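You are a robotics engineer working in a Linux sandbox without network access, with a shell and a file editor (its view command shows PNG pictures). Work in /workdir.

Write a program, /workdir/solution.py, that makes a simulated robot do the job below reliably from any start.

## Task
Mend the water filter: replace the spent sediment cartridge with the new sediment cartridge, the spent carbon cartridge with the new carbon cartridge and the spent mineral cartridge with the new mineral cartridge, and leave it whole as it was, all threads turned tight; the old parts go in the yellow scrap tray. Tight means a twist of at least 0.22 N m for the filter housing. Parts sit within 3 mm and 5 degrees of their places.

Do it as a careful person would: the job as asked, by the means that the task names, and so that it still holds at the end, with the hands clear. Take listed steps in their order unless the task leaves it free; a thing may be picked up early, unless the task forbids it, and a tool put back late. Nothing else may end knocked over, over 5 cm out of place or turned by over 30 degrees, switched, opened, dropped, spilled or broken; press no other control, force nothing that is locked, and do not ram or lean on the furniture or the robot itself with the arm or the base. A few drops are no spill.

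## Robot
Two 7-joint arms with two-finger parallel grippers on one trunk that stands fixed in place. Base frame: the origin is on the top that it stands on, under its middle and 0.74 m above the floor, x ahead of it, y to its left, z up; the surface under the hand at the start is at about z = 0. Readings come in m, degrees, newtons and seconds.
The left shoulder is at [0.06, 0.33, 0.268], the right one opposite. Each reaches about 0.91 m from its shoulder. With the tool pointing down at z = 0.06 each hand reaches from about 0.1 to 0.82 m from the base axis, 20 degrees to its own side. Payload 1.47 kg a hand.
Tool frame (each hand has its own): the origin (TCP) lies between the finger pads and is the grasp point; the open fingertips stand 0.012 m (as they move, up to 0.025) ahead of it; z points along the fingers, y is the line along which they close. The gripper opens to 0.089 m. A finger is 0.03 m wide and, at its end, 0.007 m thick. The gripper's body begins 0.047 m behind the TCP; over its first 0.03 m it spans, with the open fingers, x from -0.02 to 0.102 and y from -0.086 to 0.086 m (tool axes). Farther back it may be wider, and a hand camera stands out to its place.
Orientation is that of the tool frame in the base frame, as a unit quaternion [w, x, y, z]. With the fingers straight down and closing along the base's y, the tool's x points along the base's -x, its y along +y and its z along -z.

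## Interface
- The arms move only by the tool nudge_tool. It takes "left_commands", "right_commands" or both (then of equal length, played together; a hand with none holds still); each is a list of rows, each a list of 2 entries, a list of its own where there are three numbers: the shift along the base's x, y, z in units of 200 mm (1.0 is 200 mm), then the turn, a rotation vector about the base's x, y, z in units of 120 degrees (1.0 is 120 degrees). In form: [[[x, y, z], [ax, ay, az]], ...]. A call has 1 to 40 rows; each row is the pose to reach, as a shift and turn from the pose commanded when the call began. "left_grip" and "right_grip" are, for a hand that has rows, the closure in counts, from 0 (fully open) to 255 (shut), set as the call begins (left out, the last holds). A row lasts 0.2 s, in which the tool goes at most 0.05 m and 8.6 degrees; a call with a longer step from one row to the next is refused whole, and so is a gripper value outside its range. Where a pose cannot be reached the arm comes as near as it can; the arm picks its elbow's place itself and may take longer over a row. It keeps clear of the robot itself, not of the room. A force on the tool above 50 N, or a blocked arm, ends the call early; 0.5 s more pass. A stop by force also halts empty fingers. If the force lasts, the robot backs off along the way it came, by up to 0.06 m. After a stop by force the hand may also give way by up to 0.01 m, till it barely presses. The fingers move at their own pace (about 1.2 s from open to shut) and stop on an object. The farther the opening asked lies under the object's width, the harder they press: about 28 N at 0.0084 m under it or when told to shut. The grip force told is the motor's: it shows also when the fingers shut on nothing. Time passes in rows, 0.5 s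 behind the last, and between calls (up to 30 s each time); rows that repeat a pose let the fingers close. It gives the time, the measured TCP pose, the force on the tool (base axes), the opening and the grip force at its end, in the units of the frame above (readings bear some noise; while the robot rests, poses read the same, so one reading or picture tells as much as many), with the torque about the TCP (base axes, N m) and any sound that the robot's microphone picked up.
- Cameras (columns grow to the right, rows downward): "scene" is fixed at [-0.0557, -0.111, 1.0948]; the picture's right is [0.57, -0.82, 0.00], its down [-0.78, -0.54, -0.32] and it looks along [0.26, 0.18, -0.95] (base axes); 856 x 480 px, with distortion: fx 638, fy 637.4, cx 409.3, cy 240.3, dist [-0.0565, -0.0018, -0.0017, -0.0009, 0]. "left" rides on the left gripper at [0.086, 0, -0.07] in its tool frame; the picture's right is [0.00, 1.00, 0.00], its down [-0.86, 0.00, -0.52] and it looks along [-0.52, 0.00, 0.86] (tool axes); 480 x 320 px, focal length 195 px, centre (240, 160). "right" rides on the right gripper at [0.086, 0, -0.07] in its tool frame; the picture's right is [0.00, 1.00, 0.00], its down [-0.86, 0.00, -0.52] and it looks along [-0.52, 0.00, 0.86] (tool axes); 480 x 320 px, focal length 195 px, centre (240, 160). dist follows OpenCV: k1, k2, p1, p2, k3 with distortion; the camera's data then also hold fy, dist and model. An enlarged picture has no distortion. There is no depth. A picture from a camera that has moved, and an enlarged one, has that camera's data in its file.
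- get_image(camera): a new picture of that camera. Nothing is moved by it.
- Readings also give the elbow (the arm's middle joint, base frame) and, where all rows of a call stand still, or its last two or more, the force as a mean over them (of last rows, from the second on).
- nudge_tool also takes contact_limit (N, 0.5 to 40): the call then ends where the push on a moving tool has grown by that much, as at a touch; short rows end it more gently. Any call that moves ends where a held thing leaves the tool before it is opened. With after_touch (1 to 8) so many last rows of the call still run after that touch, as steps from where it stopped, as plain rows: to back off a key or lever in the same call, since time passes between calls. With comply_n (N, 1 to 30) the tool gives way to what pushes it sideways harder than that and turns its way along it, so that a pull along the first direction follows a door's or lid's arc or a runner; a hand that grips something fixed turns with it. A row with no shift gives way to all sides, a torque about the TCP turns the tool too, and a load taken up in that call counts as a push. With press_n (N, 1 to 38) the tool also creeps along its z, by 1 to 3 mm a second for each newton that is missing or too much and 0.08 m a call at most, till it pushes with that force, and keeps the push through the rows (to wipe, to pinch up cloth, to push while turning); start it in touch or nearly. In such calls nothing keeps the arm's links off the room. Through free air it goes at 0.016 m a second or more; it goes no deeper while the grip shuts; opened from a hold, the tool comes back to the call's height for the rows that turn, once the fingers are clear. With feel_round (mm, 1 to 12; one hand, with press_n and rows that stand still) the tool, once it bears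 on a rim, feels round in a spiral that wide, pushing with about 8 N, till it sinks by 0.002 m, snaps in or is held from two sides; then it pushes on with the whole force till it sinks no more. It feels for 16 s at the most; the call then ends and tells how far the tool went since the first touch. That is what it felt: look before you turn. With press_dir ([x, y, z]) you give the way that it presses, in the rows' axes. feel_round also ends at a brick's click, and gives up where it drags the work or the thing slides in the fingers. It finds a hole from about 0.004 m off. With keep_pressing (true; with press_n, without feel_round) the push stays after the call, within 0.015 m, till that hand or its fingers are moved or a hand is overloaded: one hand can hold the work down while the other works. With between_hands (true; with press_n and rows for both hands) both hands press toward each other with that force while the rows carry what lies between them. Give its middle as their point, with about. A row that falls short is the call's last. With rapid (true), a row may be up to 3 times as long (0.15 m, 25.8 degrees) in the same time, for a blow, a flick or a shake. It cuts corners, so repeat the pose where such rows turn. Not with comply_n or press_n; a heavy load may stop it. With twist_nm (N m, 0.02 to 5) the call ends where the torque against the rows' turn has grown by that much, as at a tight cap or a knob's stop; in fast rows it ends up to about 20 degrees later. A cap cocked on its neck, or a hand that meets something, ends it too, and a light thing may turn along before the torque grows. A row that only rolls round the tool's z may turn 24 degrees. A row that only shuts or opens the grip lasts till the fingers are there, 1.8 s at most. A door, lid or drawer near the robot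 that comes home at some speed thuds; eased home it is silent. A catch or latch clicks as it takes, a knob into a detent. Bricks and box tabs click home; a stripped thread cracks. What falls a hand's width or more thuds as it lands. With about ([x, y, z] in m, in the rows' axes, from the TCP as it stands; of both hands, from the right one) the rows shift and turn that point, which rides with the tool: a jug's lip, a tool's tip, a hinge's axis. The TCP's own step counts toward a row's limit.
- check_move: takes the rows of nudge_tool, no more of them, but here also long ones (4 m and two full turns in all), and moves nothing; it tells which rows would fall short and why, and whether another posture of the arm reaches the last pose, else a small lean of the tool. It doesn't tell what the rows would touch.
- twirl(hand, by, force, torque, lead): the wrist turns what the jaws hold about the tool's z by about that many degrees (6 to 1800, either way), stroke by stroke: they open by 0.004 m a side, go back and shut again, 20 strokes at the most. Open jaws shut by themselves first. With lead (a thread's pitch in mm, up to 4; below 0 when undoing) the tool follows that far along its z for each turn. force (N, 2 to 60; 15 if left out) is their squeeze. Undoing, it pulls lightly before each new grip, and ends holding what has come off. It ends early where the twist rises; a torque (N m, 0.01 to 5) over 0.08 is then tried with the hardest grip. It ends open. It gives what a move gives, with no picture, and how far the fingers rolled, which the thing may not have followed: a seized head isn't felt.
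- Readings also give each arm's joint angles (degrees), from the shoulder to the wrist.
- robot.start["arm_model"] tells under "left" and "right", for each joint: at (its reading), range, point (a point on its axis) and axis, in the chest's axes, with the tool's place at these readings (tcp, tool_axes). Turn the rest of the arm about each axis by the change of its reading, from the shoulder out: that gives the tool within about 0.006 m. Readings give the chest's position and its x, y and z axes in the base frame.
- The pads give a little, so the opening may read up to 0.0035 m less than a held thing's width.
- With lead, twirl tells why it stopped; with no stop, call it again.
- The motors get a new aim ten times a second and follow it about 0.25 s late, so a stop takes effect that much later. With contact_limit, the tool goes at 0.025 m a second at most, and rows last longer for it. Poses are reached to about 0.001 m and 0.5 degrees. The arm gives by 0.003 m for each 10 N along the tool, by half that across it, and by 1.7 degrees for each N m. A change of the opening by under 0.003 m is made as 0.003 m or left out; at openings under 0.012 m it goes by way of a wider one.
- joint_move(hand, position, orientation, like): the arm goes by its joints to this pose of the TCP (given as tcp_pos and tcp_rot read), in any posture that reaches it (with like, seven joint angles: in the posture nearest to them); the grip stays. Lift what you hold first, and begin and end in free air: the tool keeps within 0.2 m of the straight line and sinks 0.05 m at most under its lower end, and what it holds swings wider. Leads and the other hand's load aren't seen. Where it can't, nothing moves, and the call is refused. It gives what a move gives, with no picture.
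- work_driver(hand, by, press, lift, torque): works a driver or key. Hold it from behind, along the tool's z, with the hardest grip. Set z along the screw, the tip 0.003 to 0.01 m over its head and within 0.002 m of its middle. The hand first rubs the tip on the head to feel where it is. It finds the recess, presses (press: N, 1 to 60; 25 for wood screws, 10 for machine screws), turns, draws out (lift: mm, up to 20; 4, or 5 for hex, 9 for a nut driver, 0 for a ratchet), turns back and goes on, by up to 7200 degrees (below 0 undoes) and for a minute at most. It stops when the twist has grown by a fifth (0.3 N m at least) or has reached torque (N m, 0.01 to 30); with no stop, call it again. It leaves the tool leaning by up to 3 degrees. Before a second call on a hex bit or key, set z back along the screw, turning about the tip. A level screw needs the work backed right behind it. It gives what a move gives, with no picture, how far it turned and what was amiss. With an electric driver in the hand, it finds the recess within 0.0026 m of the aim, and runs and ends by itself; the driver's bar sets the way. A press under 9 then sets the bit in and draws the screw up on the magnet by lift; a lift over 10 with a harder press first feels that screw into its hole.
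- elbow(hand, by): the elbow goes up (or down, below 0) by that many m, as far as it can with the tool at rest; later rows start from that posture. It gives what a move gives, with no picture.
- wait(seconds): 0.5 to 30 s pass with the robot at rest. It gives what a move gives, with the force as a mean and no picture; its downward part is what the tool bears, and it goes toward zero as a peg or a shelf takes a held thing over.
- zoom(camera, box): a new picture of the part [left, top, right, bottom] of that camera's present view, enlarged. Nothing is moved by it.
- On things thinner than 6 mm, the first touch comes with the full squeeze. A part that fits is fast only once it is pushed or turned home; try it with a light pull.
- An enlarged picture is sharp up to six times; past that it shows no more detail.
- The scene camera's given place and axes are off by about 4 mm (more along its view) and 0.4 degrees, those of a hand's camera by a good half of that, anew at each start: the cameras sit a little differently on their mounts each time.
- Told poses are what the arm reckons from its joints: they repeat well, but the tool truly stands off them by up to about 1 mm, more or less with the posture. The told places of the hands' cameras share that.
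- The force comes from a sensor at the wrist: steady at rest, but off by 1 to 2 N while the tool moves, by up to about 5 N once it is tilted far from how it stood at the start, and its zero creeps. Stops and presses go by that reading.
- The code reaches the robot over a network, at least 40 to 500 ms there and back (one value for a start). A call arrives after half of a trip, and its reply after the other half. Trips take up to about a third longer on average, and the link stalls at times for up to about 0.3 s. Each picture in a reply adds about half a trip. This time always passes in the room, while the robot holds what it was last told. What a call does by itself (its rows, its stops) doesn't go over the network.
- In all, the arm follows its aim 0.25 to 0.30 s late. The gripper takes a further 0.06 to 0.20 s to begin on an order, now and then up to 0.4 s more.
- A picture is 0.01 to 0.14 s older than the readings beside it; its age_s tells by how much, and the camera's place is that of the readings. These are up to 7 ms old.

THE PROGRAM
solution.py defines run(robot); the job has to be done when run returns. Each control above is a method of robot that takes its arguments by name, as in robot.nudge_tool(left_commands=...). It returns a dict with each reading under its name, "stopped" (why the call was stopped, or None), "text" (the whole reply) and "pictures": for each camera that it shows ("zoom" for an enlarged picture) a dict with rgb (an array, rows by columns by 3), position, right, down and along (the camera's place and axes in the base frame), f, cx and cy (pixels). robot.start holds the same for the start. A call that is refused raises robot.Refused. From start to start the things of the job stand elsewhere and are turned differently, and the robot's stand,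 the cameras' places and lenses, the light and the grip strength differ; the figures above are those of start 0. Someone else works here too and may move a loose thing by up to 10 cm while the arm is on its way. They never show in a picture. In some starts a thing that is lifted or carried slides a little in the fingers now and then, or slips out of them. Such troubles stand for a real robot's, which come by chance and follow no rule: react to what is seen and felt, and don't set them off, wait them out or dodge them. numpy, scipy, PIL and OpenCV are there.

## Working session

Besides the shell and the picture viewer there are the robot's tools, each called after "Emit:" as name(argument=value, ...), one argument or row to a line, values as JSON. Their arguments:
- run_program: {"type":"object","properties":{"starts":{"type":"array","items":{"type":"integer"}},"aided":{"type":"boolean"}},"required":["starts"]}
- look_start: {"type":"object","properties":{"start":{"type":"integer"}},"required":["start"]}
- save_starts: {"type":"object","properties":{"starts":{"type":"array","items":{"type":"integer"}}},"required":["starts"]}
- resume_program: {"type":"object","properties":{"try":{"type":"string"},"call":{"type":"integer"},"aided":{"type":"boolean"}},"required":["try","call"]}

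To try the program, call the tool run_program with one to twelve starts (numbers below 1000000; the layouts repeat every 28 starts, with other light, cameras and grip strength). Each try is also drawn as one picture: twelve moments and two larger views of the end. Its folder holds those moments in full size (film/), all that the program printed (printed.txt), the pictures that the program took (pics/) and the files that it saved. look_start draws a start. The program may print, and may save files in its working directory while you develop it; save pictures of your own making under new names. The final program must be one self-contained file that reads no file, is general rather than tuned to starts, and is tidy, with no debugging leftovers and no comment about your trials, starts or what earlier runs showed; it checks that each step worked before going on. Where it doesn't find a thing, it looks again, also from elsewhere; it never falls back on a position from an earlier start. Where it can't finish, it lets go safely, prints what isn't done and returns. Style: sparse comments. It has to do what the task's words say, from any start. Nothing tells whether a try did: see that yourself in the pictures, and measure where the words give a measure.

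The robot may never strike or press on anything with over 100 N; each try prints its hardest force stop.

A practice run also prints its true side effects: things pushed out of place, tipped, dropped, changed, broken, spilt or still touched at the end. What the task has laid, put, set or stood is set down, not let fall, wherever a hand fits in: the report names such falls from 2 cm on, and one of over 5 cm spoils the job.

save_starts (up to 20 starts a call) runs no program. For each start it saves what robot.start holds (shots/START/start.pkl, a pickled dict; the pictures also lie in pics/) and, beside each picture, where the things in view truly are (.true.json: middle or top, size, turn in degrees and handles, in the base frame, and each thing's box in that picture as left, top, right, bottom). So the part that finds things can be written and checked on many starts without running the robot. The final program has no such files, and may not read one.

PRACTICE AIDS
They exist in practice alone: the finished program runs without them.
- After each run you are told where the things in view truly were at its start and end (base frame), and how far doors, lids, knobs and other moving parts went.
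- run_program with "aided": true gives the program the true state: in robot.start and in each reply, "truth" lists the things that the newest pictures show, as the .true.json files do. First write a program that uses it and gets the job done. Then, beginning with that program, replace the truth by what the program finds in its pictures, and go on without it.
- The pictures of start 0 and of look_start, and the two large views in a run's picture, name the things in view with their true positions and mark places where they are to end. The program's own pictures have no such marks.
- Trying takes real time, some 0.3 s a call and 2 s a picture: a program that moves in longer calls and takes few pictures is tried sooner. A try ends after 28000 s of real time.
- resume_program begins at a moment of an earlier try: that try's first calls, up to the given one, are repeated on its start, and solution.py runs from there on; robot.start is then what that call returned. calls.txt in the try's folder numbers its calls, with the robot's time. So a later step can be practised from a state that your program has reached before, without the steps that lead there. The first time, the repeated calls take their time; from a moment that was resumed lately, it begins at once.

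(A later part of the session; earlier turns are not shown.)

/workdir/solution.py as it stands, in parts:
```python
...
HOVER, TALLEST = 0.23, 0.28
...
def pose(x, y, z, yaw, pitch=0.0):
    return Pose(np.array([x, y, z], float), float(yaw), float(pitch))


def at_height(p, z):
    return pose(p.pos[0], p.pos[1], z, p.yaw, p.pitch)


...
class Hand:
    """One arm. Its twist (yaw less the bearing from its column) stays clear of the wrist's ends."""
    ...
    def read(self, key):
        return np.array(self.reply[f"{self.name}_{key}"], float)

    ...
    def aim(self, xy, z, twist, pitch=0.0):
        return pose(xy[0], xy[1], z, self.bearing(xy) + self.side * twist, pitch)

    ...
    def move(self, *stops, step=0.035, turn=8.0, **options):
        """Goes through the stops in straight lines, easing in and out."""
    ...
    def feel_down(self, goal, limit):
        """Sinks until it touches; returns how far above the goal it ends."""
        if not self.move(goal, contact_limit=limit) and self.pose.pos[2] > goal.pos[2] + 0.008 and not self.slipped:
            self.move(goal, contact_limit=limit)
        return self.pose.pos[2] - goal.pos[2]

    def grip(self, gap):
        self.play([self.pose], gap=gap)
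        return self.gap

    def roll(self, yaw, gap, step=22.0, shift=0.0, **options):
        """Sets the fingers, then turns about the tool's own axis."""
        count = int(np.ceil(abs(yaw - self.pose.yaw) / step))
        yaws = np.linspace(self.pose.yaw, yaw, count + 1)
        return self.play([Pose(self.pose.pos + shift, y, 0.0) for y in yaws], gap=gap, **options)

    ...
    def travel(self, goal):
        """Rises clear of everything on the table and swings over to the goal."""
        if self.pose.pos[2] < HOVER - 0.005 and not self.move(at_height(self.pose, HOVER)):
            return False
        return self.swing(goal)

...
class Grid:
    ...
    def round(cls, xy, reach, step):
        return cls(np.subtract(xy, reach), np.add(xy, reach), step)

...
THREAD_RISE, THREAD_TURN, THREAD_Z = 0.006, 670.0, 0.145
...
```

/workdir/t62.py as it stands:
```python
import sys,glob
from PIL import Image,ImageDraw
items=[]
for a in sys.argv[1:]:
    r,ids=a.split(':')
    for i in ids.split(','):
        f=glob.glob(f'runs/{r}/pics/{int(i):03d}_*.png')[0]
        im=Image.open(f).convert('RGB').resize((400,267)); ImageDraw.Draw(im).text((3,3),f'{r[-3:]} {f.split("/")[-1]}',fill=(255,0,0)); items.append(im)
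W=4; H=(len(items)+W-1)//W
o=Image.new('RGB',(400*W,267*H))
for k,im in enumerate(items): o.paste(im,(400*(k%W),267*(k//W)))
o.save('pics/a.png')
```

View /workdir/pics/a.png

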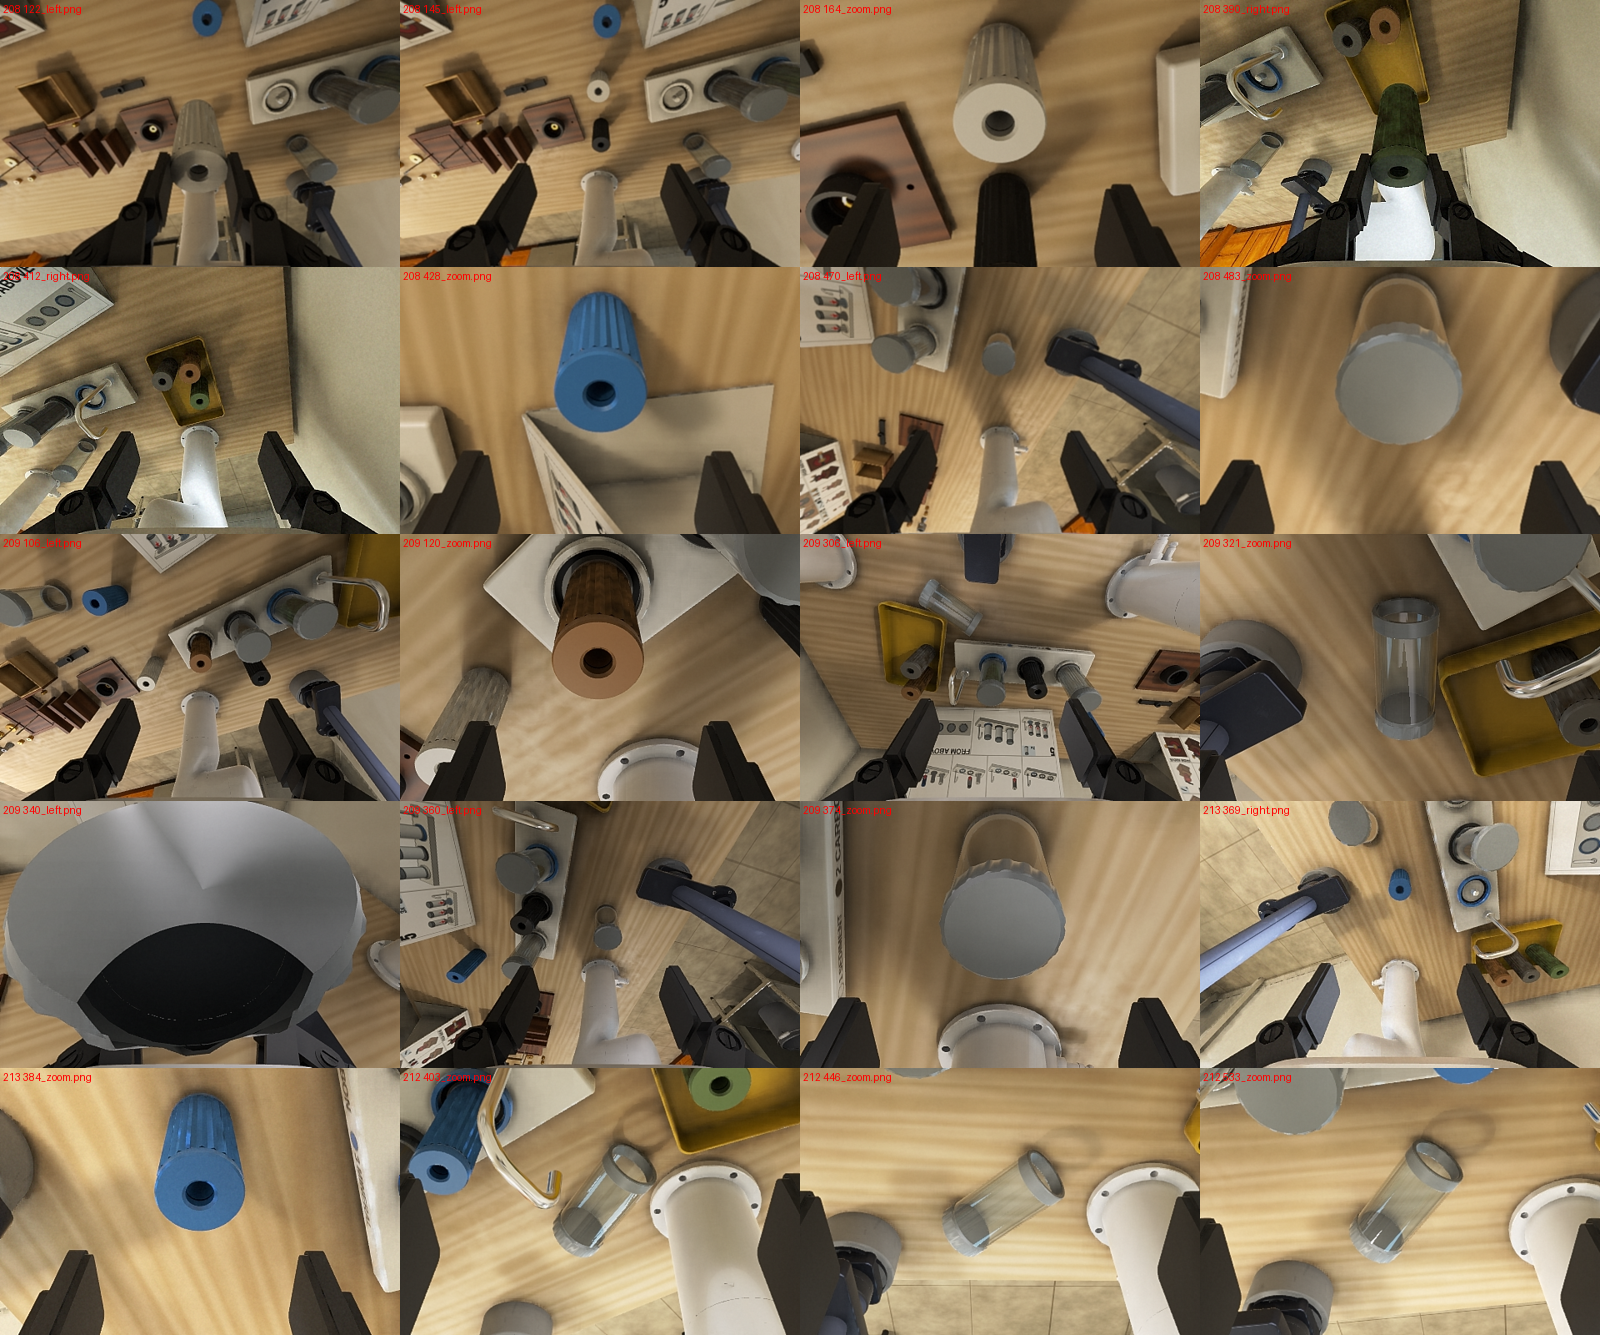

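```bash
cd /workdir && cat final_v5.py > solution.py && cat >> solution.py <<'EOF'


def run(robot):
    hand = Hand(robot, "right")
    for y in (-0.12, -0.22, -0.32):
        grasp = hand.aim(np.array([0.32, y]), THREAD_Z, 180.0)
        hand.travel(at_height(grasp, HOVER))
        hand.grip(0.08)
        hand.feel_down(grasp, 5.0)
        zero = hand.read("ft_torque")[2]
        hand.grip(0.0)
        out = []
        for _ in range(10):
            hand.roll(hand.pose.yaw + 1.5, 0.0, step=4.0)
            out.append(round(float(hand.read("ft_torque")[2] - zero), 2))
        print(y, round(hand.gap, 4), out)
        hand.grip(0.08)
        hand.move(at_height(hand.pose, HOVER))
EOF
tail -1 runs/031_start207/calls.txt
```

```text
358 600.6 s joint_move
```

Emit:
resume_program(
  try="031_start207",
  call=358,
)

```text
start 207: the program ran to its end; ended at 666 s after 48 calls; force stops 0; side effects: none; picture: runs/032_start207/film.png
truly, at the start (base frame, m): new sediment cartridge middle [0.143, -0.089, 0.05], turned 10.0 degrees; new carbon cartridge middle [0.211, -0.244, 0.05], turned 169.0 degrees; new mineral cartridge middle [0.331, 0.024, 0.05], turned 171.0 degrees; filter housing middle [0.32, -0.12, 0.091], turned -90.0 degrees; filter housing middle [0.32, -0.22, 0.091], turned -90.0 degrees; filter housing middle [0.32, -0.32, 0.091], turned -90.0 degrees; spent sediment cartridge middle [0.32, -0.12, 0.08], turned -90.0 degrees; spent carbon cartridge middle [0.32, -0.22, 0.08], turned -90.0 degrees; spent mineral cartridge middle [0.32, -0.32, 0.08], turned -90.0 degrees; yellow scrap tray top [0.26, -0.534, 0.004], turned -86.0 degrees; yellow scrap tray middle [0.26, -0.534, 0.018], turned -86.0 degrees; water filter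 base middle [0.32, -0.24, 0.088], turned -90.0 degrees; mill top board middle [0.31, 0.19, 0.017], turned -90.0 degrees; water filter leaflet middle [0.608, -0.264, 0.133], turned -76.0 degrees; spindle bridge middle [0.425, 0.22, 0.01], turned -90.0 degrees
truly, at the end (base frame, m): new sediment cartridge middle [0.321, -0.119, 0.08], turned -22.0 degrees; new carbon cartridge middle [0.32, -0.221, 0.08], turned 178.0 degrees; new mineral cartridge middle [0.321, -0.319, 0.08], turned 165.0 degrees; filter housing middle [0.32, -0.12, 0.091], turned -167.0 degrees; filter housing middle [0.32, -0.22, 0.091], turned -152.0 degrees; filter housing middle [0.32, -0.32, 0.091], turned -121.0 degrees; spent sediment cartridge middle [0.194, -0.575, 0.054], turned 169.0 degrees; spent carbon cartridge middle [0.327, -0.57, 0.054], turned -170.0 degrees; spent mineral cartridge middle [0.257, -0.503, 0.054], turned -179.0 degrees; yellow scrap tray top [0.26, -0.535, 0.004], turned -86.0 degrees; water filter base middle [0.32, -0.24, 0.088], turned -90.0 degrees; yellow scrap tray middle [0.26, -0.535, 0.018], turned -86.0 degrees; water filter leaflet middle [0.608, -0.264, 0.133], turned -76.0 degrees
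-0.12 0.0576 [-0.4, -0.41, -0.38, -0.36, -0.32, -0.31, -0.28, -0.27, -0.25, -0.22]
-0.22 0.0568 [-0.4, -0.4, -0.37, -0.35, -0.32, -0.3, -0.28, -0.26, -0.23, -0.21]
-0.32 0.0576 [-0.4, -0.36, -0.35, -0.32, -0.31, -0.28, -0.27, -0.24, -0.21, -0.2]
```

```bash
cd /workdir && cp final_v5.py solution.py && md5sum solution.py runs/031_start206/solution.py
```

```text
d7a1fb34d54279e3fc37248cc6fd864e  solution.py
d7a1fb34d54279e3fc37248cc6fd864e  runs/031_start206/solution.py
```

Emit:
run_program(
  starts=[218,219,220,221,222,223,224,225,226,227,228,229],
)

```text
start 218: the program ran to its end; ended at 660 s after 356 calls; force stops 0; side effects: none; picture: runs/033_start218/film.png
truly, at the start (base frame, m): new sediment cartridge middle [0.076, 0.197, 0.05], turned 157.0 degrees; new carbon cartridge middle [0.38, 0.154, 0.05], turned 14.0 degrees; new mineral cartridge middle [0.22, 0.408, 0.05], turned 159.0 degrees; filter housing middle [0.27, 0.23, 0.091], turned -90.0 degrees; filter housing middle [0.27, 0.13, 0.091], turned -90.0 degrees; filter housing middle [0.27, 0.03, 0.091], turned -90.0 degrees; spent sediment cartridge middle [0.27, 0.23, 0.08], turned -90.0 degrees; spent carbon cartridge middle [0.27, 0.13, 0.08], turned -90.0 degrees; spent mineral cartridge middle [0.27, 0.03, 0.08], turned -90.0 degrees; yellow scrap tray top [0.251, -0.207, 0.004], turned -108.0 degrees; water filter leaflet middle [0.56, 0.249, 0.133], turned -81.0 degrees; spindle bridge middle [0.375, 0.57, 0.01], turned -90.0 degrees; water filter base middle [0.27, 0.11, 0.088], turned -90.0 degrees; mill top board middle [0.26, 0.54, 0.017], turned -90.0 degrees; mill back wall middle [0.24, 0.645, 0.031], turned 0.0 degrees; grounds drawer middle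 [0.383, 0.71, 0.028], turned -90.0 degrees
truly, at the end (base frame, m): new sediment cartridge middle [0.27, 0.23, 0.08], turned -86.0 degrees; new carbon cartridge middle [0.27, 0.13, 0.08], turned -1.0 degrees; new mineral cartridge middle [0.269, 0.03, 0.08], turned -161.0 degrees; filter housing middle [0.27, 0.23, 0.091], turned 165.0 degrees; filter housing middle [0.27, 0.13, 0.091], turned 179.0 degrees; filter housing middle [0.27, 0.03, 0.091], turned -177.0 degrees; spent sediment cartridge middle [0.321, -0.201, 0.054], turned -113.0 degrees; spent carbon cartridge middle [0.258, -0.181, 0.054], turned -85.0 degrees; spent mineral cartridge middle [0.303, -0.255, 0.054], turned 108.0 degrees; yellow scrap tray top [0.251, -0.207, 0.004], turned -108.0 degrees
The filter is mended.

start 219: the program ran to its end; ended at 712 s after 364 calls; force stops 0; side effects: none; picture: runs/033_start219/film.png
truly, at the start (base frame, m): new sediment cartridge middle [0.143, 0.129, 0.05], turned 130.0 degrees; new carbon cartridge middle [0.068, 0.174, 0.05], turned -68.0 degrees; new mineral cartridge middle [0.389, 0.216, 0.05], turned 154.0 degrees; filter housing middle [0.32, 0.08, 0.091], turned -90.0 degrees; filter housing middle [0.32, -0.02, 0.091], turned -90.0 degrees; filter housing middle [0.32, -0.12, 0.091], turned -90.0 degrees; spent sediment cartridge middle [0.32, 0.08, 0.08], turned -90.0 degrees; spent carbon cartridge middle [0.32, -0.02, 0.08], turned -90.0 degrees; spent mineral cartridge middle [0.32, -0.12, 0.08], turned -90.0 degrees; yellow scrap tray top [0.282, -0.333, 0.004], turned -93.0 degrees; yellow scrap tray middle [0.282, -0.333, 0.018], turned -93.0 degrees; water filter base middle [0.32, -0.04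, 0.088], turned -90.0 degrees; water filter leaflet middle [0.631, 0.001, 0.133], turned -85.0 degrees; mill top board middle [0.31, 0.39, 0.017], turned -90.0 degrees
truly, at the end (base frame, m): new sediment cartridge middle [0.319, 0.08, 0.08], turned 154.0 degrees; new carbon cartridge middle [0.32, -0.021, 0.08], turned -34.0 degrees; new mineral cartridge middle [0.32, -0.119, 0.08], turned -127.0 degrees; filter housing middle [0.32, 0.08, 0.091], turned 170.0 degrees; filter housing middle [0.32, -0.02, 0.091], turned -175.0 degrees; filter housing middle [0.32, -0.12, 0.091], turned 180.0 degrees; spent sediment cartridge middle [0.347, -0.365, 0.054], turned -151.0 degrees; spent carbon cartridge middle [0.35, -0.307, 0.054], turned 134.0 degrees; spent mineral cartridge middle [0.281, -0.362, 0.054], turned -152.0 degrees; yellow scrap tray top [0.282, -0.333, 0.004], turned -93.0 degrees
The filter is mended.

start 220: the program ran to its end; ended at 953 s after 530 calls; force stops 0; side effects: none; picture: runs/033_start220/film.png
truly, at the start (base frame, m): new sediment cartridge middle [0.481, 0.04, 0.05], turned -98.0 degrees; new carbon cartridge middle [0.446, -0.173, 0.05], turned -24.0 degrees; new mineral cartridge middle [0.191, 0.034, 0.05], turned -95.0 degrees; filter housing middle [0.32, -0.02, 0.091], turned -90.0 degrees; filter housing middle [0.32, -0.12, 0.091], turned -90.0 degrees; filter housing middle [0.32, -0.22, 0.091], turned -90.0 degrees; spent sediment cartridge middle [0.32, -0.02, 0.08], turned -90.0 degrees; spent carbon cartridge middle [0.32, -0.12, 0.08], turned -90.0 degrees; spent mineral cartridge middle [0.32, -0.22, 0.08], turned -90.0 degrees; yellow scrap tray top [0.257, -0.442, 0.004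], turned -83.0 degrees; yellow scrap tray middle [0.257, -0.442, 0.018], turned -83.0 degrees; water filter leaflet middle [0.639, -0.034, 0.133], turned -93.0 degrees; water filter base middle [0.32, -0.14, 0.088], turned -90.0 degrees; mill top board middle [0.31, 0.29, 0.017], turned -90.0 degrees; spindle bridge middle [0.425, 0.32, 0.01], turned -90.0 degrees
truly, at the end (base frame, m): new sediment cartridge middle [0.32, -0.019, 0.08], turned 177.0 degrees; new carbon cartridge middle [0.32, -0.12, 0.08], turned -23.0 degrees; new mineral cartridge middle [0.321, -0.219, 0.08], turned -170.0 degrees; filter housing middle [0.32, -0.02, 0.091], turned -179.0 degrees; filter housing middle [0.32, -0.12, 0.091], turned 180.0 degrees; filter housing middle [0.32, -0.22, 0.091], turned -151.0 degrees; spent sediment cartridge middle [0.257, -0.477, 0.054], turned -177.0 degrees; spent carbon cartridge middle [0.322, -0.469, 0.054], turned -142.0 degrees; spent mineral cartridge middle [0.317, -0.411, 0.054], turned 139.0 degrees; yellow scrap tray top [0.258, -0.442, 0.004], turned -83.0 degrees
The filter is mended.

start 221: the program ran to its end; ended at 933 s after 516 calls; force stops 0; side effects: none; picture: runs/033_start221/film.png
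truly, at the start (base frame, m): new sediment cartridge middle [0.311, 0.0, 0.05], turned 130.0 degrees; new carbon cartridge middle [0.172, -0.184, 0.05], turned 116.0 degrees; new mineral cartridge middle [0.47, -0.178, 0.05], turned 103.0 degrees; filter housing middle [0.32, -0.12, 0.091], turned -90.0 degrees; filter housing middle [0.32, -0.22, 0.091], turned -90.0 degrees; filter housing middle [0.32, -0.32, 0.091], turned -90.0 degrees; spent sediment cartridge middle [0.32, -0.12, 0.08], turned -90.0 degrees; spent carbon cartridge middle [0.32, -0.22, 0.08], turned -90.0 degrees; spent mineral cartridge middle [0.32, -0.32, 0.08], turned -90.0 degrees; water filter leaflet middle [0.64, -0.135, 0.133], turned -85.0 degrees; yellow scrap tray middle [0.24, -0.564, 0.018], turned -115.0 degrees; water filter base middle [0.32, -0.24, 0.088], turned -90.0 degrees; spindle bridge middle [0.425, 0.22, 0.01], turned -90.0 degrees; mill top board middle [0.31, 0.19, 0.017], turned -90.0 degrees
truly, at the end (base frame, m): new sediment cartridge middle [0.321, -0.119, 0.08], turned 111.0 degrees; new carbon cartridge middle [0.319, -0.22, 0.08], turned -43.0 degrees; new mineral cartridge middle [0.32, -0.319, 0.08], turned 100.0 degrees; filter housing middle [0.32, -0.12, 0.091], turned -177.0 degrees; filter housing middle [0.32, -0.22, 0.091], turned -168.0 degrees; filter housing middle [0.32, -0.32, 0.091], turned -119.0 degrees; spent sediment cartridge middle [0.173, -0.558, 0.054], turned 164.0 degrees; spent carbon cartridge middle [0.292, -0.614, 0.054], turned -179.0 degrees; spent mineral cartridge middle [0.232, -0.586, 0.054], turned 152.0 degrees; yellow scrap tray top [0.24, -0.565, 0.004], turned -115.0 degrees
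The filter is mended.

start 222: the program ran to its end; ended at 631 s after 358 calls; force stops 0; side effects: none; picture: runs/033_start222/film.png
truly, at the start (base frame, m): new sediment cartridge middle [0.238, 0.306, 0.05], turned 30.0 degrees; new carbon cartridge middle [0.128, 0.166, 0.05], turned 134.0 degrees; new mineral cartridge middle [0.353, 0.311, 0.05], turned -133.0 degrees; filter housing middle [0.32, 0.18, 0.091], turned -90.0 degrees; filter housing middle [0.32, 0.08, 0.091], turned -90.0 degrees; filter housing middle [0.32, -0.02, 0.091], turned -90.0 degrees; spent sediment cartridge middle [0.32, 0.18, 0.08], turned -90.0 degrees; spent carbon cartridge middle [0.32, 0.08, 0.08], turned -90.0 degrees; spent mineral cartridge middle [0.32, -0.02, 0.08], turned -90.0 degrees; yellow scrap tray top [0.27, -0.255, 0.004], turned -67.0 degrees; spindle bridge middle [0.425, 0.52, 0.01], turned -90.0 degrees; mill top board middle [0.31, 0.49, 0.017], turned -90.0 degrees; mill back wall middle [0.29, 0.595, 0.031], turned 0.0 degrees; grounds drawer middle [0.433, 0.66, 0.028], turned -90.0 degrees; water filter base middle [0.32, 0.06, 0.088], turned -90.0 degrees; water filter leaflet middle [0.622, 0.057, 0.133], turned -78.0 degrees
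truly, at the end (base frame, m): new sediment cartridge middle [0.319, 0.179, 0.08], turned -7.0 degrees; new carbon cartridge middle [0.319, 0.079, 0.08], turned 161.0 degrees; new mineral cartridge middle [0.32, -0.02, 0.08], turned -78.0 degrees; filter housing middle [0.32, 0.18, 0.091], turned 166.0 degrees; filter housing middle [0.32, 0.08, 0.091], turned -178.0 degrees; filter housing middle [0.32, -0.02, 0.091], turned -177.0 degrees; spent sediment cartridge middle [0.318, -0.206, 0.054], turned -108.0 degrees; spent carbon cartridge middle [0.341, -0.257, 0.054], turned 153.0 degrees; spent mineral cartridge middle [0.28, -0.283, 0.054], turned -116.0 degrees; yellow scrap tray top [0.27, -0.255, 0.004], turned -67.0 degrees
The filter is mended.

start 223: the program ran to its end; ended at 1363 s after 556 calls; force stops 0; side effects: none; picture: runs/033_start223/film.png
truly, at the start (base frame, m): new sediment cartridge middle [0.12, -0.095, 0.05], turned -64.0 degrees; new carbon cartridge middle [0.286, -0.017, 0.05], turned -98.0 degrees; new mineral cartridge middle [0.295, 0.073, 0.05], turned 3.0 degrees; filter housing middle [0.32, -0.12, 0.091], turned -90.0 degrees; filter housing middle [0.32, -0.22, 0.091], turned -90.0 degrees; filter housing middle [0.32, -0.32, 0.091], turned -90.0 degrees; spent sediment cartridge middle [0.32, -0.12, 0.08], turned -90.0 degrees; spent carbon cartridge middle [0.32, -0.22, 0.08], turned -90.0 degrees; spent mineral cartridge middle [0.32, -0.32, 0.08], turned -90.0 degrees; water filter base middle [0.32, -0.24, 0.088], turned -90.0 degrees; water filter leaflet middle [0.602, -0.236, 0.133], turned -74.0 degrees; yellow scrap tray middle [0.216, -0.545, 0.018], turned -97.0 degrees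; mill top board middle [0.31, 0.19, 0.017], turned -90.0 degrees; spindle bridge middle [0.425, 0.22, 0.01], turned -90.0 degrees; mill back wall middle [0.29, 0.295, 0.031], turned 0.0 degrees
truly, at the end (base frame, m): new sediment cartridge middle [0.321, -0.119, 0.08], turned -102.0 degrees; new carbon cartridge middle [0.321, -0.219, 0.08], turned -113.0 degrees; new mineral cartridge middle [0.32, -0.32, 0.08], turned 126.0 degrees; filter housing middle [0.32, -0.12, 0.091], turned 179.0 degrees; filter housing middle [0.32, -0.22, 0.091], turned -163.0 degrees; filter housing middle [0.596, -0.798, 0.029], turned 117.0 degrees; spent sediment cartridge middle [0.153, -0.562, 0.054], turned 163.0 degrees; spent carbon cartridge middle [0.284, -0.577, 0.054], turned -176.0 degrees; spent mineral cartridge middle [0.219, -0.569, 0.054], turned -178.0 degrees
Stopped: cannot find the mineral housing
Not done: the mineral housing is not tightened on a new cartridge

start 224: the program ran to its end; ended at 607 s after 361 calls; force stops 0; side effects: none; picture: runs/033_start224/film.png
truly, at the start (base frame, m): new sediment cartridge middle [0.275, 0.272, 0.05], turned 168.0 degrees; new carbon cartridge middle [0.204, 0.124, 0.05], turned 22.0 degrees; new mineral cartridge middle [0.156, 0.258, 0.05], turned -35.0 degrees; filter housing middle [0.32, 0.08, 0.091], turned -90.0 degrees; filter housing middle [0.32, -0.02, 0.091], turned -90.0 degrees; filter housing middle [0.32, -0.12, 0.091], turned -90.0 degrees; spent sediment cartridge middle [0.32, 0.08, 0.08], turned -90.0 degrees; spent carbon cartridge middle [0.32, -0.02, 0.08], turned -90.0 degrees; spent mineral cartridge middle [0.32, -0.12, 0.08], turned -90.0 degrees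; yellow scrap tray top [0.344, -0.37, 0.004], turned -100.0 degrees; water filter leaflet middle [0.575, 0.017, 0.133], turned -104.0 degrees; spindle bridge middle [0.425, 0.42, 0.01], turned -90.0 degrees; mill top board middle [0.31, 0.39, 0.017], turned -90.0 degrees; water filter base middle [0.32, -0.04, 0.088], turned -90.0 degrees; mill back wall middle [0.29, 0.495, 0.031], turned 0.0 degrees; grounds drawer middle [0.433, 0.56, 0.028], turned -90.0 degrees
truly, at the end (base frame, m): new sediment cartridge middle [0.319, 0.079, 0.08], turned -176.0 degrees; new carbon cartridge middle [0.319, -0.021, 0.08], turned 23.0 degrees; new mineral cartridge middle [0.32, -0.121, 0.08], turned 46.0 degrees; filter housing middle [0.32, 0.08, 0.091], turned -177.0 degrees; filter housing middle [0.32, -0.02, 0.091], turned -178.0 degrees; filter housing middle [0.32, -0.12, 0.091], turned -179.0 degrees; spent sediment cartridge middle [0.342, -0.4, 0.054], turned -161.0 degrees; spent carbon cartridge middle [0.408, -0.412, 0.054], turned -154.0 degrees; spent mineral cartridge middle [0.352, -0.342, 0.054], turned -72.0 degrees; yellow scrap tray top [0.344, -0.37, 0.004], turned -100.0 degrees
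The filter is mended.

start 225: the program ran to its end; ended at 779 s after 360 calls; force stops 0; side effects: none; picture: runs/033_start225/film.png
truly, at the start (base frame, m): new sediment cartridge middle [0.246, 0.369, 0.05], turned -92.0 degrees; new carbon cartridge middle [0.318, 0.338, 0.05], turned -86.0 degrees; new mineral cartridge middle [0.076, 0.128, 0.05], turned 125.0 degrees; filter housing middle [0.22, 0.23, 0.091], turned -90.0 degrees; filter housing middle [0.22, 0.13, 0.091], turned -90.0 degrees; filter housing middle [0.22, 0.03, 0.091], turned -90.0 degrees; spent sediment cartridge middle [0.22, 0.23, 0.08], turned -90.0 degrees; spent carbon cartridge middle [0.22, 0.13, 0.08], turned -90.0 degrees; spent mineral cartridge middle [0.22, 0.03, 0.08], turned -90.0 degrees; yellow scrap tray top [0.303, -0.212, 0.004], turned -82.0 degrees; spindle bridge middle [0.325, 0.57, 0.01], turned -90.0 degrees; water filter leaflet middle [0.517, 0.22, 0.133], turned -81.0 degrees; mill top board middle [0.21, 0.54, 0.017], turned -90.0 degrees; grounds drawer middle [0.333, 0.71, 0.028], turned -90.0 degrees; mill back wall middle [0.19, 0.645, 0.031], turned 0.0 degrees; mill side wall middle [0.19, 0.695, 0.031], turned -90.0 degrees
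truly, at the end (base frame, m): new sediment cartridge middle [0.22, 0.231, 0.08], turned -137.0 degrees; new carbon cartridge middle [0.221, 0.13, 0.08], turned -93.0 degrees; new mineral cartridge middle [0.22, 0.032, 0.08], turned -88.0 degrees; filter housing middle [0.22, 0.231, 0.091], turned 160.0 degrees; filter housing middle [0.22, 0.131, 0.091], turned -178.0 degrees; filter housing middle [0.22, 0.031, 0.091], turned 175.0 degrees; spent sediment cartridge middle [0.363, -0.176, 0.054], turned -122.0 degrees; spent carbon cartridge middle [0.371, -0.234, 0.054], turned -114.0 degrees; spent mineral cartridge middle [0.298, -0.185, 0.054], turned -164.0 degrees; yellow scrap tray top [0.303, -0.212, 0.004], turned -82.0 degrees
The filter is mended.

start 226: the program ran to its end; ended at 703 s after 361 calls; force stops 0; side effects: none; picture: runs/033_start226/film.png
truly, at the start (base frame, m): new sediment cartridge middle [0.325, -0.009, 0.05], turned 114.0 degrees; new carbon cartridge middle [0.139, 0.017, 0.05], turned -46.0 degrees; new mineral cartridge middle [0.193, -0.315, 0.05], turned -34.0 degrees; filter housing middle [0.32, -0.12, 0.091], turned -90.0 degrees; filter housing middle [0.32, -0.22, 0.091], turned -90.0 degrees; filter housing middle [0.32, -0.32, 0.091], turned -90.0 degrees; spent sediment cartridge middle [0.32, -0.12, 0.08], turned -90.0 degrees; spent carbon cartridge middle [0.32, -0.22, 0.08], turned -90.0 degrees; spent mineral cartridge middle [0.32, -0.32, 0.08], turned -90.0 degrees; yellow scrap tray top [0.244, -0.517, 0.004], turned -88.0 degrees; yellow scrap tray middle [0.244, -0.517, 0.018], turned -88.0 degrees; water filter base middle [0.32, -0.24, 0.088], turned -90.0 degrees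; water filter leaflet middle [0.632, -0.237, 0.133], turned -84.0 degrees; mill top board middle [0.31, 0.19, 0.017], turned -90.0 degrees; spindle bridge middle [0.425, 0.22, 0.01], turned -90.0 degrees
truly, at the end (base frame, m): new sediment cartridge middle [0.32, -0.121, 0.08], turned 103.0 degrees; new carbon cartridge middle [0.321, -0.219, 0.08], turned -85.0 degrees; new mineral cartridge middle [0.32, -0.319, 0.08], turned 7.0 degrees; filter housing middle [0.32, -0.12, 0.091], turned 179.0 degrees; filter housing middle [0.32, -0.22, 0.091], turned -164.0 degrees; filter housing middle [0.32, -0.32, 0.091], turned -118.0 degrees; spent sediment cartridge middle [0.177, -0.555, 0.054], turned 169.0 degrees; spent carbon cartridge middle [0.31, -0.552, 0.054], turned -170.0 degrees; spent mineral cartridge middle [0.247, -0.54, 0.054], turned -170.0 degrees
The filter is mended.

start 227: the program ran to its end; ended at 816 s after 462 calls; force stops 0; side effects: none; picture: runs/033_start227/film.png
truly, at the start (base frame, m): new sediment cartridge middle [0.12, 0.028, 0.05], turned 39.0 degrees; new carbon cartridge middle [0.389, 0.081, 0.05], turned 89.0 degrees; new mineral cartridge middle [0.394, -0.013, 0.05], turned -168.0 degrees; filter housing middle [0.32, -0.12, 0.091], turned -90.0 degrees; filter housing middle [0.32, -0.22, 0.091], turned -90.0 degrees; filter housing middle [0.32, -0.32, 0.091], turned -90.0 degrees; spent sediment cartridge middle [0.32, -0.12, 0.08], turned -90.0 degrees; spent carbon cartridge middle [0.32, -0.22, 0.08], turned -90.0 degrees; spent mineral cartridge middle [0.32, -0.32, 0.08], turned -90.0 degrees; water filter leaflet middle [0.58, -0.167, 0.133], turned -91.0 degrees;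 yellow scrap tray middle [0.209, -0.525, 0.018], turned -82.0 degrees; spindle bridge middle [0.425, 0.22, 0.01], turned -90.0 degrees; mill top board middle [0.31, 0.19, 0.017], turned -90.0 degrees; water filter base middle [0.32, -0.24, 0.088], turned -90.0 degrees; mill back wall middle [0.29, 0.295, 0.031], turned 0.0 degrees
truly, at the end (base frame, m): new sediment cartridge middle [0.32, -0.121, 0.08], turned 103.0 degrees; new carbon cartridge middle [0.321, -0.219, 0.08], turned 60.0 degrees; new mineral cartridge middle [0.321, -0.319, 0.08], turned -150.0 degrees; filter housing middle [0.32, -0.12, 0.091], turned 165.0 degrees; filter housing middle [0.32, -0.22, 0.091], turned -172.0 degrees; filter housing middle [0.32, -0.32, 0.091], turned -135.0 degrees; spent sediment cartridge middle [0.144, -0.57, 0.054], turned 155.0 degrees; spent carbon cartridge middle [0.276, -0.553, 0.054], turned -174.0 degrees; spent mineral cartridge middle [0.269, -0.482, 0.054], turned 149.0 degrees; yellow scrap tray top [0.209, -0.526, 0.004], turned -82.0 degrees
The filter is mended.

start 228: the program ran to its end; ended at 600 s after 358 calls; force stops 0; side effects: none; picture: runs/033_start228/film.png
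truly, at the start (base frame, m): new sediment cartridge middle [0.206, 0.341, 0.05], turned 113.0 degrees; new carbon cartridge middle [0.197, 0.119, 0.05], turned 22.0 degrees; new mineral cartridge middle [0.434, 0.165, 0.05], turned 138.0 degrees; filter housing middle [0.32, 0.18, 0.091], turned -90.0 degrees; filter housing middle [0.32, 0.08, 0.091], turned -90.0 degrees; filter housing middle [0.32, -0.02, 0.091], turned -90.0 degrees; spent sediment cartridge middle [0.32, 0.18, 0.08], turned -90.0 degrees; spent carbon cartridge middle [0.32, 0.08, 0.08], turned -90.0 degrees; spent mineral cartridge middle [0.32, -0.02, 0.08], turned -90.0 degrees; yellow scrap tray top [0.371, -0.241, 0.004], turned -83.0 degrees; water filter leaflet middle [0.601, -0.036, 0.133], turned -90.0 degrees; water filter base middle [0.32, 0.06, 0.088], turned -90.0 degrees; yellow scrap tray middle [0.371, -0.241, 0.018], turned -83.0 degrees; mill top board middle [0.31, 0.49, 0.017], turned -90.0 degrees; spindle bridge middle [0.425, 0.52, 0.01], turned -90.0 degrees; mill back wall middle [0.29, 0.595, 0.031], turned 0.0 degrees
truly, at the end (base frame, m): new sediment cartridge middle [0.319, 0.18, 0.08], turned 138.0 degrees; new carbon cartridge middle [0.32, 0.081, 0.08], turned 35.0 degrees; new mineral cartridge middle [0.319, -0.019, 0.08], turned -118.0 degrees; filter housing middle [0.32, 0.18, 0.091], turned 167.0 degrees; filter housing middle [0.32, 0.08, 0.091], turned -178.0 degrees; filter housing middle [0.32, -0.02, 0.091], turned -177.0 degrees; spent sediment cartridge middle [0.436, -0.205, 0.054], turned -99.0 degrees; spent carbon cartridge middle [0.371, -0.213, 0.054], turned -61.0 degrees; spent mineral cartridge middle [0.443, -0.263, 0.054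], turned -41.0 degrees; yellow scrap tray top [0.371, -0.241, 0.004], turned -83.0 degrees
The filter is mended.

start 229: the program ran to its end; ended at 752 s after 367 calls; force stops 0; side effects: none; picture: runs/033_start229/film.png
truly, at the start (base frame, m): new sediment cartridge middle [0.195, -0.093, 0.05], turned -136.0 degrees; new carbon cartridge middle [0.419, 0.112, 0.05], turned -177.0 degrees; new mineral cartridge middle [0.025, 0.115, 0.05], turned -10.0 degrees; filter housing middle [0.32, 0.08, 0.091], turned -90.0 degrees; filter housing middle [0.32, -0.02, 0.091], turned -90.0 degrees; filter housing middle [0.32, -0.12, 0.091], turned -90.0 degrees; spent sediment cartridge middle [0.32, 0.08, 0.08], turned -90.0 degrees; spent carbon cartridge middle [0.32, -0.02, 0.08], turned -90.0 degrees; spent mineral cartridge middle [0.32, -0.12, 0.08], turned -90.0 degrees; yellow scrap tray top [0.343, -0.353, 0.004], turned -112.0 degrees; yellow scrap tray middle [0.343, -0.353, 0.018], turned -112.0 degrees; water filter leaflet middle [0.62, -0.062, 0.133], turned -81.0 degrees; water filter base middle [0.32, -0.04, 0.088], turned -90.0 degrees
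truly, at the end (base frame, m): new sediment cartridge middle [0.321, 0.08, 0.08], turned -138.0 degrees; new carbon cartridge middle [0.321, -0.021, 0.08], turned 101.0 degrees; new mineral cartridge middle [0.32, -0.12, 0.08], turned 96.0 degrees; filter housing middle [0.32, 0.08, 0.091], turned -179.0 degrees; filter housing middle [0.32, -0.02, 0.091], turned -177.0 degrees; filter housing middle [0.32, -0.12, 0.091], turned 179.0 degrees; spent sediment cartridge middle [0.336, -0.38, 0.054], turned -156.0 degrees; spent carbon cartridge middle [0.398, -0.405, 0.054], turned -156.0 degrees; spent mineral cartridge middle [0.358, -0.325, 0.054], turned -98.0 degrees; yellow scrap tray top [0.343, -0.353, 0.004], turned -112.0 degrees
The filter is mended.
```

View /workdir/runs/033_start223/film.png

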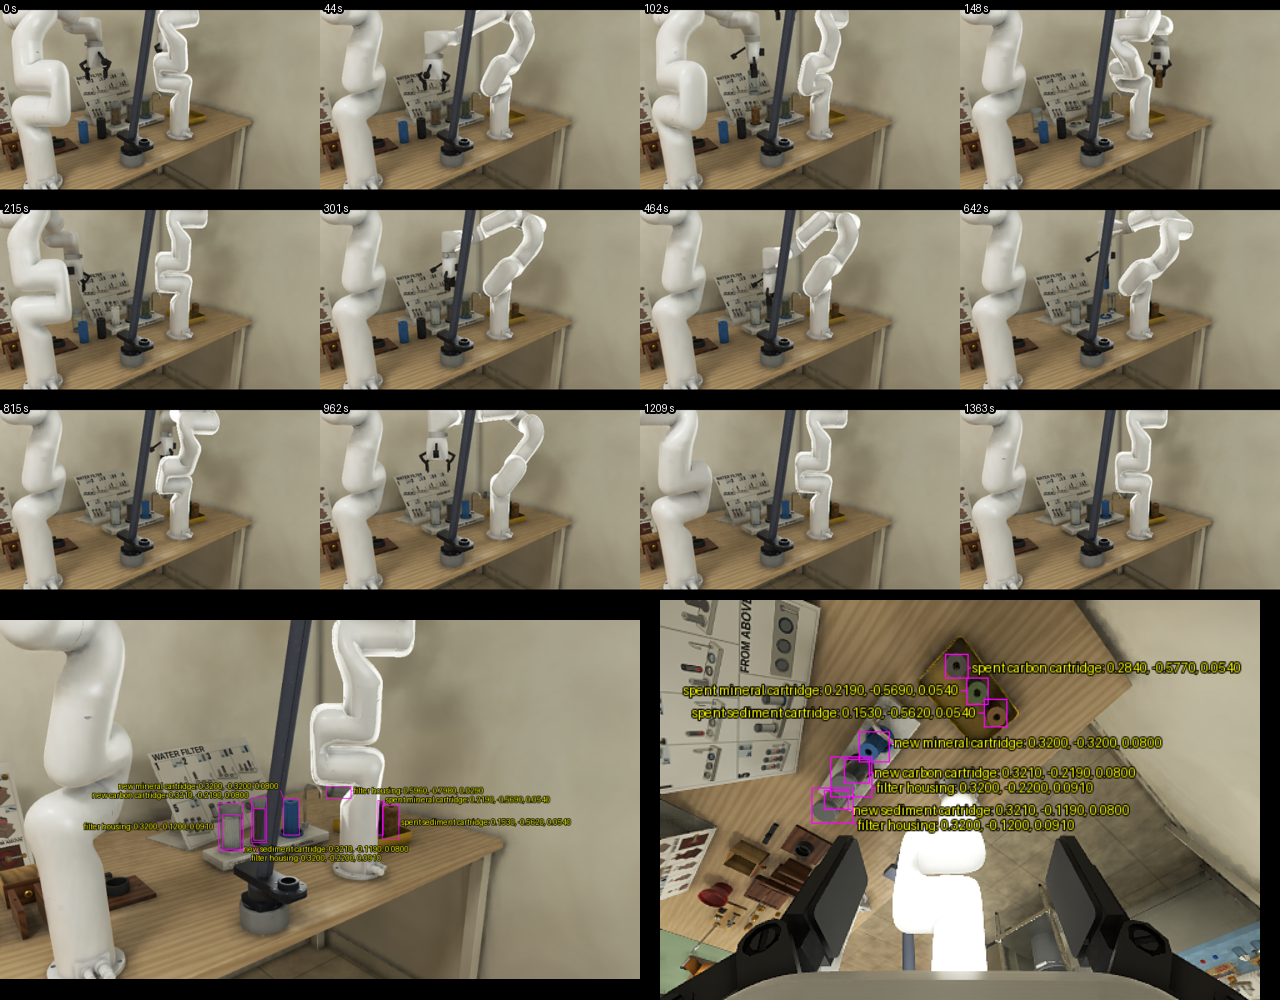

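```bash
cd /workdir; cat > t63.py <<'EOF'
import sys,os
m={'nudge_tool':'n','joint_move':'J','get_image':'I','zoom':'Z','check_move':'c'}
for r in sys.argv[1:]:
    L=[l.split() for l in open(f'runs/{r}/calls.txt')]
    t=''.join(m.get(l[3],'?') for l in L if len(l)>3)
    print(r)
    for i in range(0,len(t),100): print(f'{i+1:4d}',t[i:i+100])
    print(' '.join(f[:-4] for f in sorted(os.listdir(f'runs/{r}/pics')) if f.endswith('png') and int(f[:3])>30).replace('_zoom','z').replace('_left','l').replace('_right','r'))
EOF
python3 t63.py 033_start223 033_start220 033_start221 033_start227 033_start229
```

```text
033_start223
   1 nnJJInIJInIJJInIJInIJZnZJJZnZccccJnZnnnnnnnnnnZnJInnnnnZnJccccJnZnnnZnJInJInnnnnZccccnJnZnnnZnJInnnn
 101 nZnJccccJnZnnnZnJInnnnnZJJnZnnnnnnnnnnnnnnZccccJnZnnnnnnnnnnZnJInnnnnZccccnJnZnnnZnJInnnnnZccccnJnZn
 201 nnZnJInnnnnZccccnJnZnnnZnJInnnnnZJnZnnnnnnnnnnnnnnZccccJnZnnnnnnnnnnZnJInnnnnZccccnJnZnnnZnJInnnnnZc
 301 cccnJJnZnnnZnJInnnnZccccnJnZnnnZnnnJnInInIJnInInIJnInInIJnIZJnIZJnInInIJnInInIJnIZJnIZJnInInIJJnIZJJ
 401 nIZJJnInInIJnInInIJJnIZJJnIZJnInInIJJnInInIJnInInIJnIZJnIZJnIZJnIZJnIZJnIZJnInInIJnIZJnIZJnInInIJnIZ
 501 JnIZJJnIZJnIZJnIZJnIZJnInInIJnIZJnIZJnIZJnIZJnIZJnIZnJnJ
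034z 037z 045z 060z 064l 072z 083z 088z 092r 095r 102z 111z 116z 119r 127z 137z 141z 145l 152z 157z 174z 182z 194z 198r 205z 213z 217z 221r 227z 236z 240z 244r 250z 259z 263z 266r 273z 276z 292z 300z 312z 315r 322z 330z 334z 337r 344z 353z 357z 361r 366z 374z 378z 385r 387r 389r 392r 394r 396r 400r 402r 404r 407r 408z 412r 413z 416r 418r 420r 424r 426r 428r 431r 432z 436r 437z 440r 442r 444r 449l 450z 454r 455z 459r 461r 463r 467r 469r 471r 475l 476z 480r 481z 485r 487r 489r 493l 495l 497l 501l 503l 505l 508l 509z 512l 513z 516l 517z 520l 521z 525l 526z 529l 530z 533l 535l 537l 540l 541z 544l 545z 549l 551l 553l 556l 557z 560l 561z 565l 566z 569l 570z 574l 575z 578l 579z 582l 584l 586l 589l 590z 593l 594z 597l 598z 601l 602z 606l 607z 610l 611z
033_start220
   1 nnJJInIJInIJJInIJInIJZnZJJZnZJccccJnZnnnnnnnnnnZnJInnnnnZccccnJnZnnnZnJInnnnnZnJccccJJnZnnnZnnnJJnIn
 101 InIJJnInInIJJnIZJJnIZJJZJZJccccJJnnnnJInnnnnnnJJnInInIJJnInInIJJZJZJccccJnZnnnZnJInnnnnZnJccccJnZnnn
 201 ZnJInnnnnZJnZnnnnnnnnnnnnnnZccccJnZnnnnnnnnnnZnJInnnnnZccccnJnZnnnZnJInnnnnZccccnJnZnnnZnJInnnnnZccc
 301 cnJnZnnnZnJInnnnnZJnZnnnnnnnnnnnnnnZccccJnZnnnnnnnnnnZnJInnnnnZccccnJnZnnnZnJInnnnnZccccnJnZnnnZnnnJ
 401 nInInIJJnInInIJnIZJnIZJZJJZJccccJnnnnJInnnnnnnJJJnInInIJnInInIJZJZccccJnZnnnZnJInnnnnZccccnJnZnnnZnJ
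 501 InnnnnZJnZnnnnnnnnnnnnnnnZnJnJ
034z 037z 046z 061z 065r 072z 081z 086z 090r 097z 108z 113z 121r 123r 125r 130l 133l 135l 140r 141z 146l 147z 150z 152z 167l 179r 181r 184r 188l 190l 192l 196z 198z 206z 210z 214l 220z 230z 234z 237r 244z 247z 264z 271z 283z 287r 293z 301z 306z 309r 315z 324z 328z 331r 337z 346z 350z 353r 359z 363z 379z 386z 398z 401r 407z 415z 420z 423r 429z 437z 441z 448r 450r 452r 456l 458l 460l 464l 465z 468l 469z 471z 474z 487l 499r 501r 503r 506r 508r 510r 513z 515z 522z 526z 529r 535z 543z 547z 551r 557z 560z 577z
033_start221
   1 nnJJInIJInIJJInIJInIJZnZJJZnZJccccJnZnnnnnnnnnnZnJInnnnnZccccnJnZnnnZnJInJInnnnnZccccnJnZnnnZnnnJnIn
 101 InIJnInInIJZJZccccJnZnnnZnJInnnnZccccnJnZnnnZnJInnnnZnnZJnZnnnnnnnnnnnnnnZccccJnZnnnnnnnnnnZnJInnnnn
 201 ZccccnJnZnnnZnJInnnnnZccccnJnZnnnZnnnJnInInIJnInInIJnIZJnIZJZJZccccJnnnnnJInnnnJnInInIJnInInIJnIZJnI
 301 ZJZJZccccJnnnnJInnnnnnnJnInInIJnInInIJZJZccccJnZnnnZnJInnnnZccccnJnZnnnZnJInnnnnZJnZnnnnnnnnnnnnnnZc
 401 cccJnZnnnnnnnnnnZnJInnnnnZccccnJnZnnnZnJInnnnnZccccnJnZnnnZnJInnnnZccccnJnZnnnZnJInnnnZJnZnnnnnnnnnn
 501 nnnnZnJnJ
034z 037z 046z 062z 066r 073z 082z 087z 091r 094r 102z 111z 116z 123r 125r 127r 131r 133r 135r 137z 140z 147z 152z 155r 161z 169z 174z 177r 183z 186z 189z 207z 214z 227z 230r 237z 245z 249z 253r 259z 268z 272z 279r 281r 283r 286r 288r 290r 294r 295z 298r 299z 301z 303z 323r 330r 333r 335r 338r 340r 342r 346r 347z 350r 351z 353z 355z 367r 377r 379r 381r 385r 387r 389r 391z 393z 400z 404z 407r 413z 421z 425z 428r 434z 438z 454z 461z 472z 476r 482z 490z 494z 497r 504z 512z 516z 519r 524z 532z 537z 540r 545z 548z 564z
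033_start227
   1 nnJJInIJInIJJInIJInIJZnZJJZnZJccccJnZnnnnnnnnnnZnJInnnnnZccccnJnZnnnZnJInnnnnZnJccccJnZnnnZnJInnnnnZ
 101 nJccccJnZnnnZnnnJnInInIJnInInIJJnIZJJnIZJZJZccccJnnnnJInnnnnnnJnInInIJnInInIJZJZccccJnZnnnZnJInnnnZJ
 201 nZnnnnnnnnnnnnnnZccccJnZnnnnnnnnnnZnJInJInnnnnnnJnInInIJnInInIJZJZccccJnZnnnZnJInnnnnZccccnJJnZnnnZn
 301 JInnnnZccccnJnZnnnZnJInnnnZnnZJnZnnnnnnnnnnnnnnZccccJnZnnnnnnnnnnZnJInnnnnZccccnJnZnnnZnJInJInnnnnZc
 401 cccnJJnZnnnZnJInnnnZccccnJnZnnnZnJInnnnZJnZnnnnnnnnnnnnnnZnJnJ
034z 037z 046z 061z 065r 072z 081z 086z 090r 097z 107z 112z 115l 123z 133z 137z 144r 146r 149r 152r 154r 156r 161l 162z 167r 168z 170z 172z 184r 195r 197r 200r 203r 205r 207r 209z 211z 219z 223z 226r 232z 235z 251z 259z 271z 274r 277r 288r 290r 292r 295r 297r 300r 302z 304z 311z 315z 318r 325z 334z 338z 341r 347z 355z 359z 362r 368z 371z 374z 390z 397z 409z 412r 419z 427z 431z 434r 437r 443z 453z 457z 460r 465z 473z 478z 481r 486z 489z 505z
033_start229
   1 nnJJInIJInIJJInIJInIJZnZJJZnZccccJnZnnnnnnnnnnZnJInnnnnZnJccccJnZnnnZnJInnnnnZccccnJnZnnnZnJInnnnnZn
 101 JccccJnZnnnZnJInnnnnZJnZnnnnnnnnnnnnnnZccccJnZnnnnnnnnnnZnJInnnnnZnJccccJnZnnnZnJInnnnnZnJccccJnZnnn
 201 ZnJInnnnnZccccnJnZnnnZnJInnnnZnnZJnZnnnnnnnnnnnnnnZccccJnZnnnnnnnnnnZnJInnnnnZnJccccJnZnnnZnJInnnnnZ
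 301 nJccccJnZnnnZnJInnnnnZccccnJnZnnnZnJInnnnnZJJnZnnnnnnnnnnnnnnZnJnJ
034z 037z 045z 060z 064l 072z 083z 088z 092r 099z 108z 113z 116r 124z 134z 138z 142l 149z 152z 170z 177z 190z 194l 200z 210z 214z 218r 224z 234z 238z 242l 248z 256z 261z 264l 270z 273z 276z 293z 300z 312z 315l 322z 331z 335z 339r 345z 355z 360z 363l 369z 377z 382z 385l 391z 396z 412z
```

```bash
cd /workdir && python3 t62.py 033_start223:374,378,385,387,389,392,394,396,400,402,404,416,418,420,424,426,428,440,442,444
```

```text
(no output)
```

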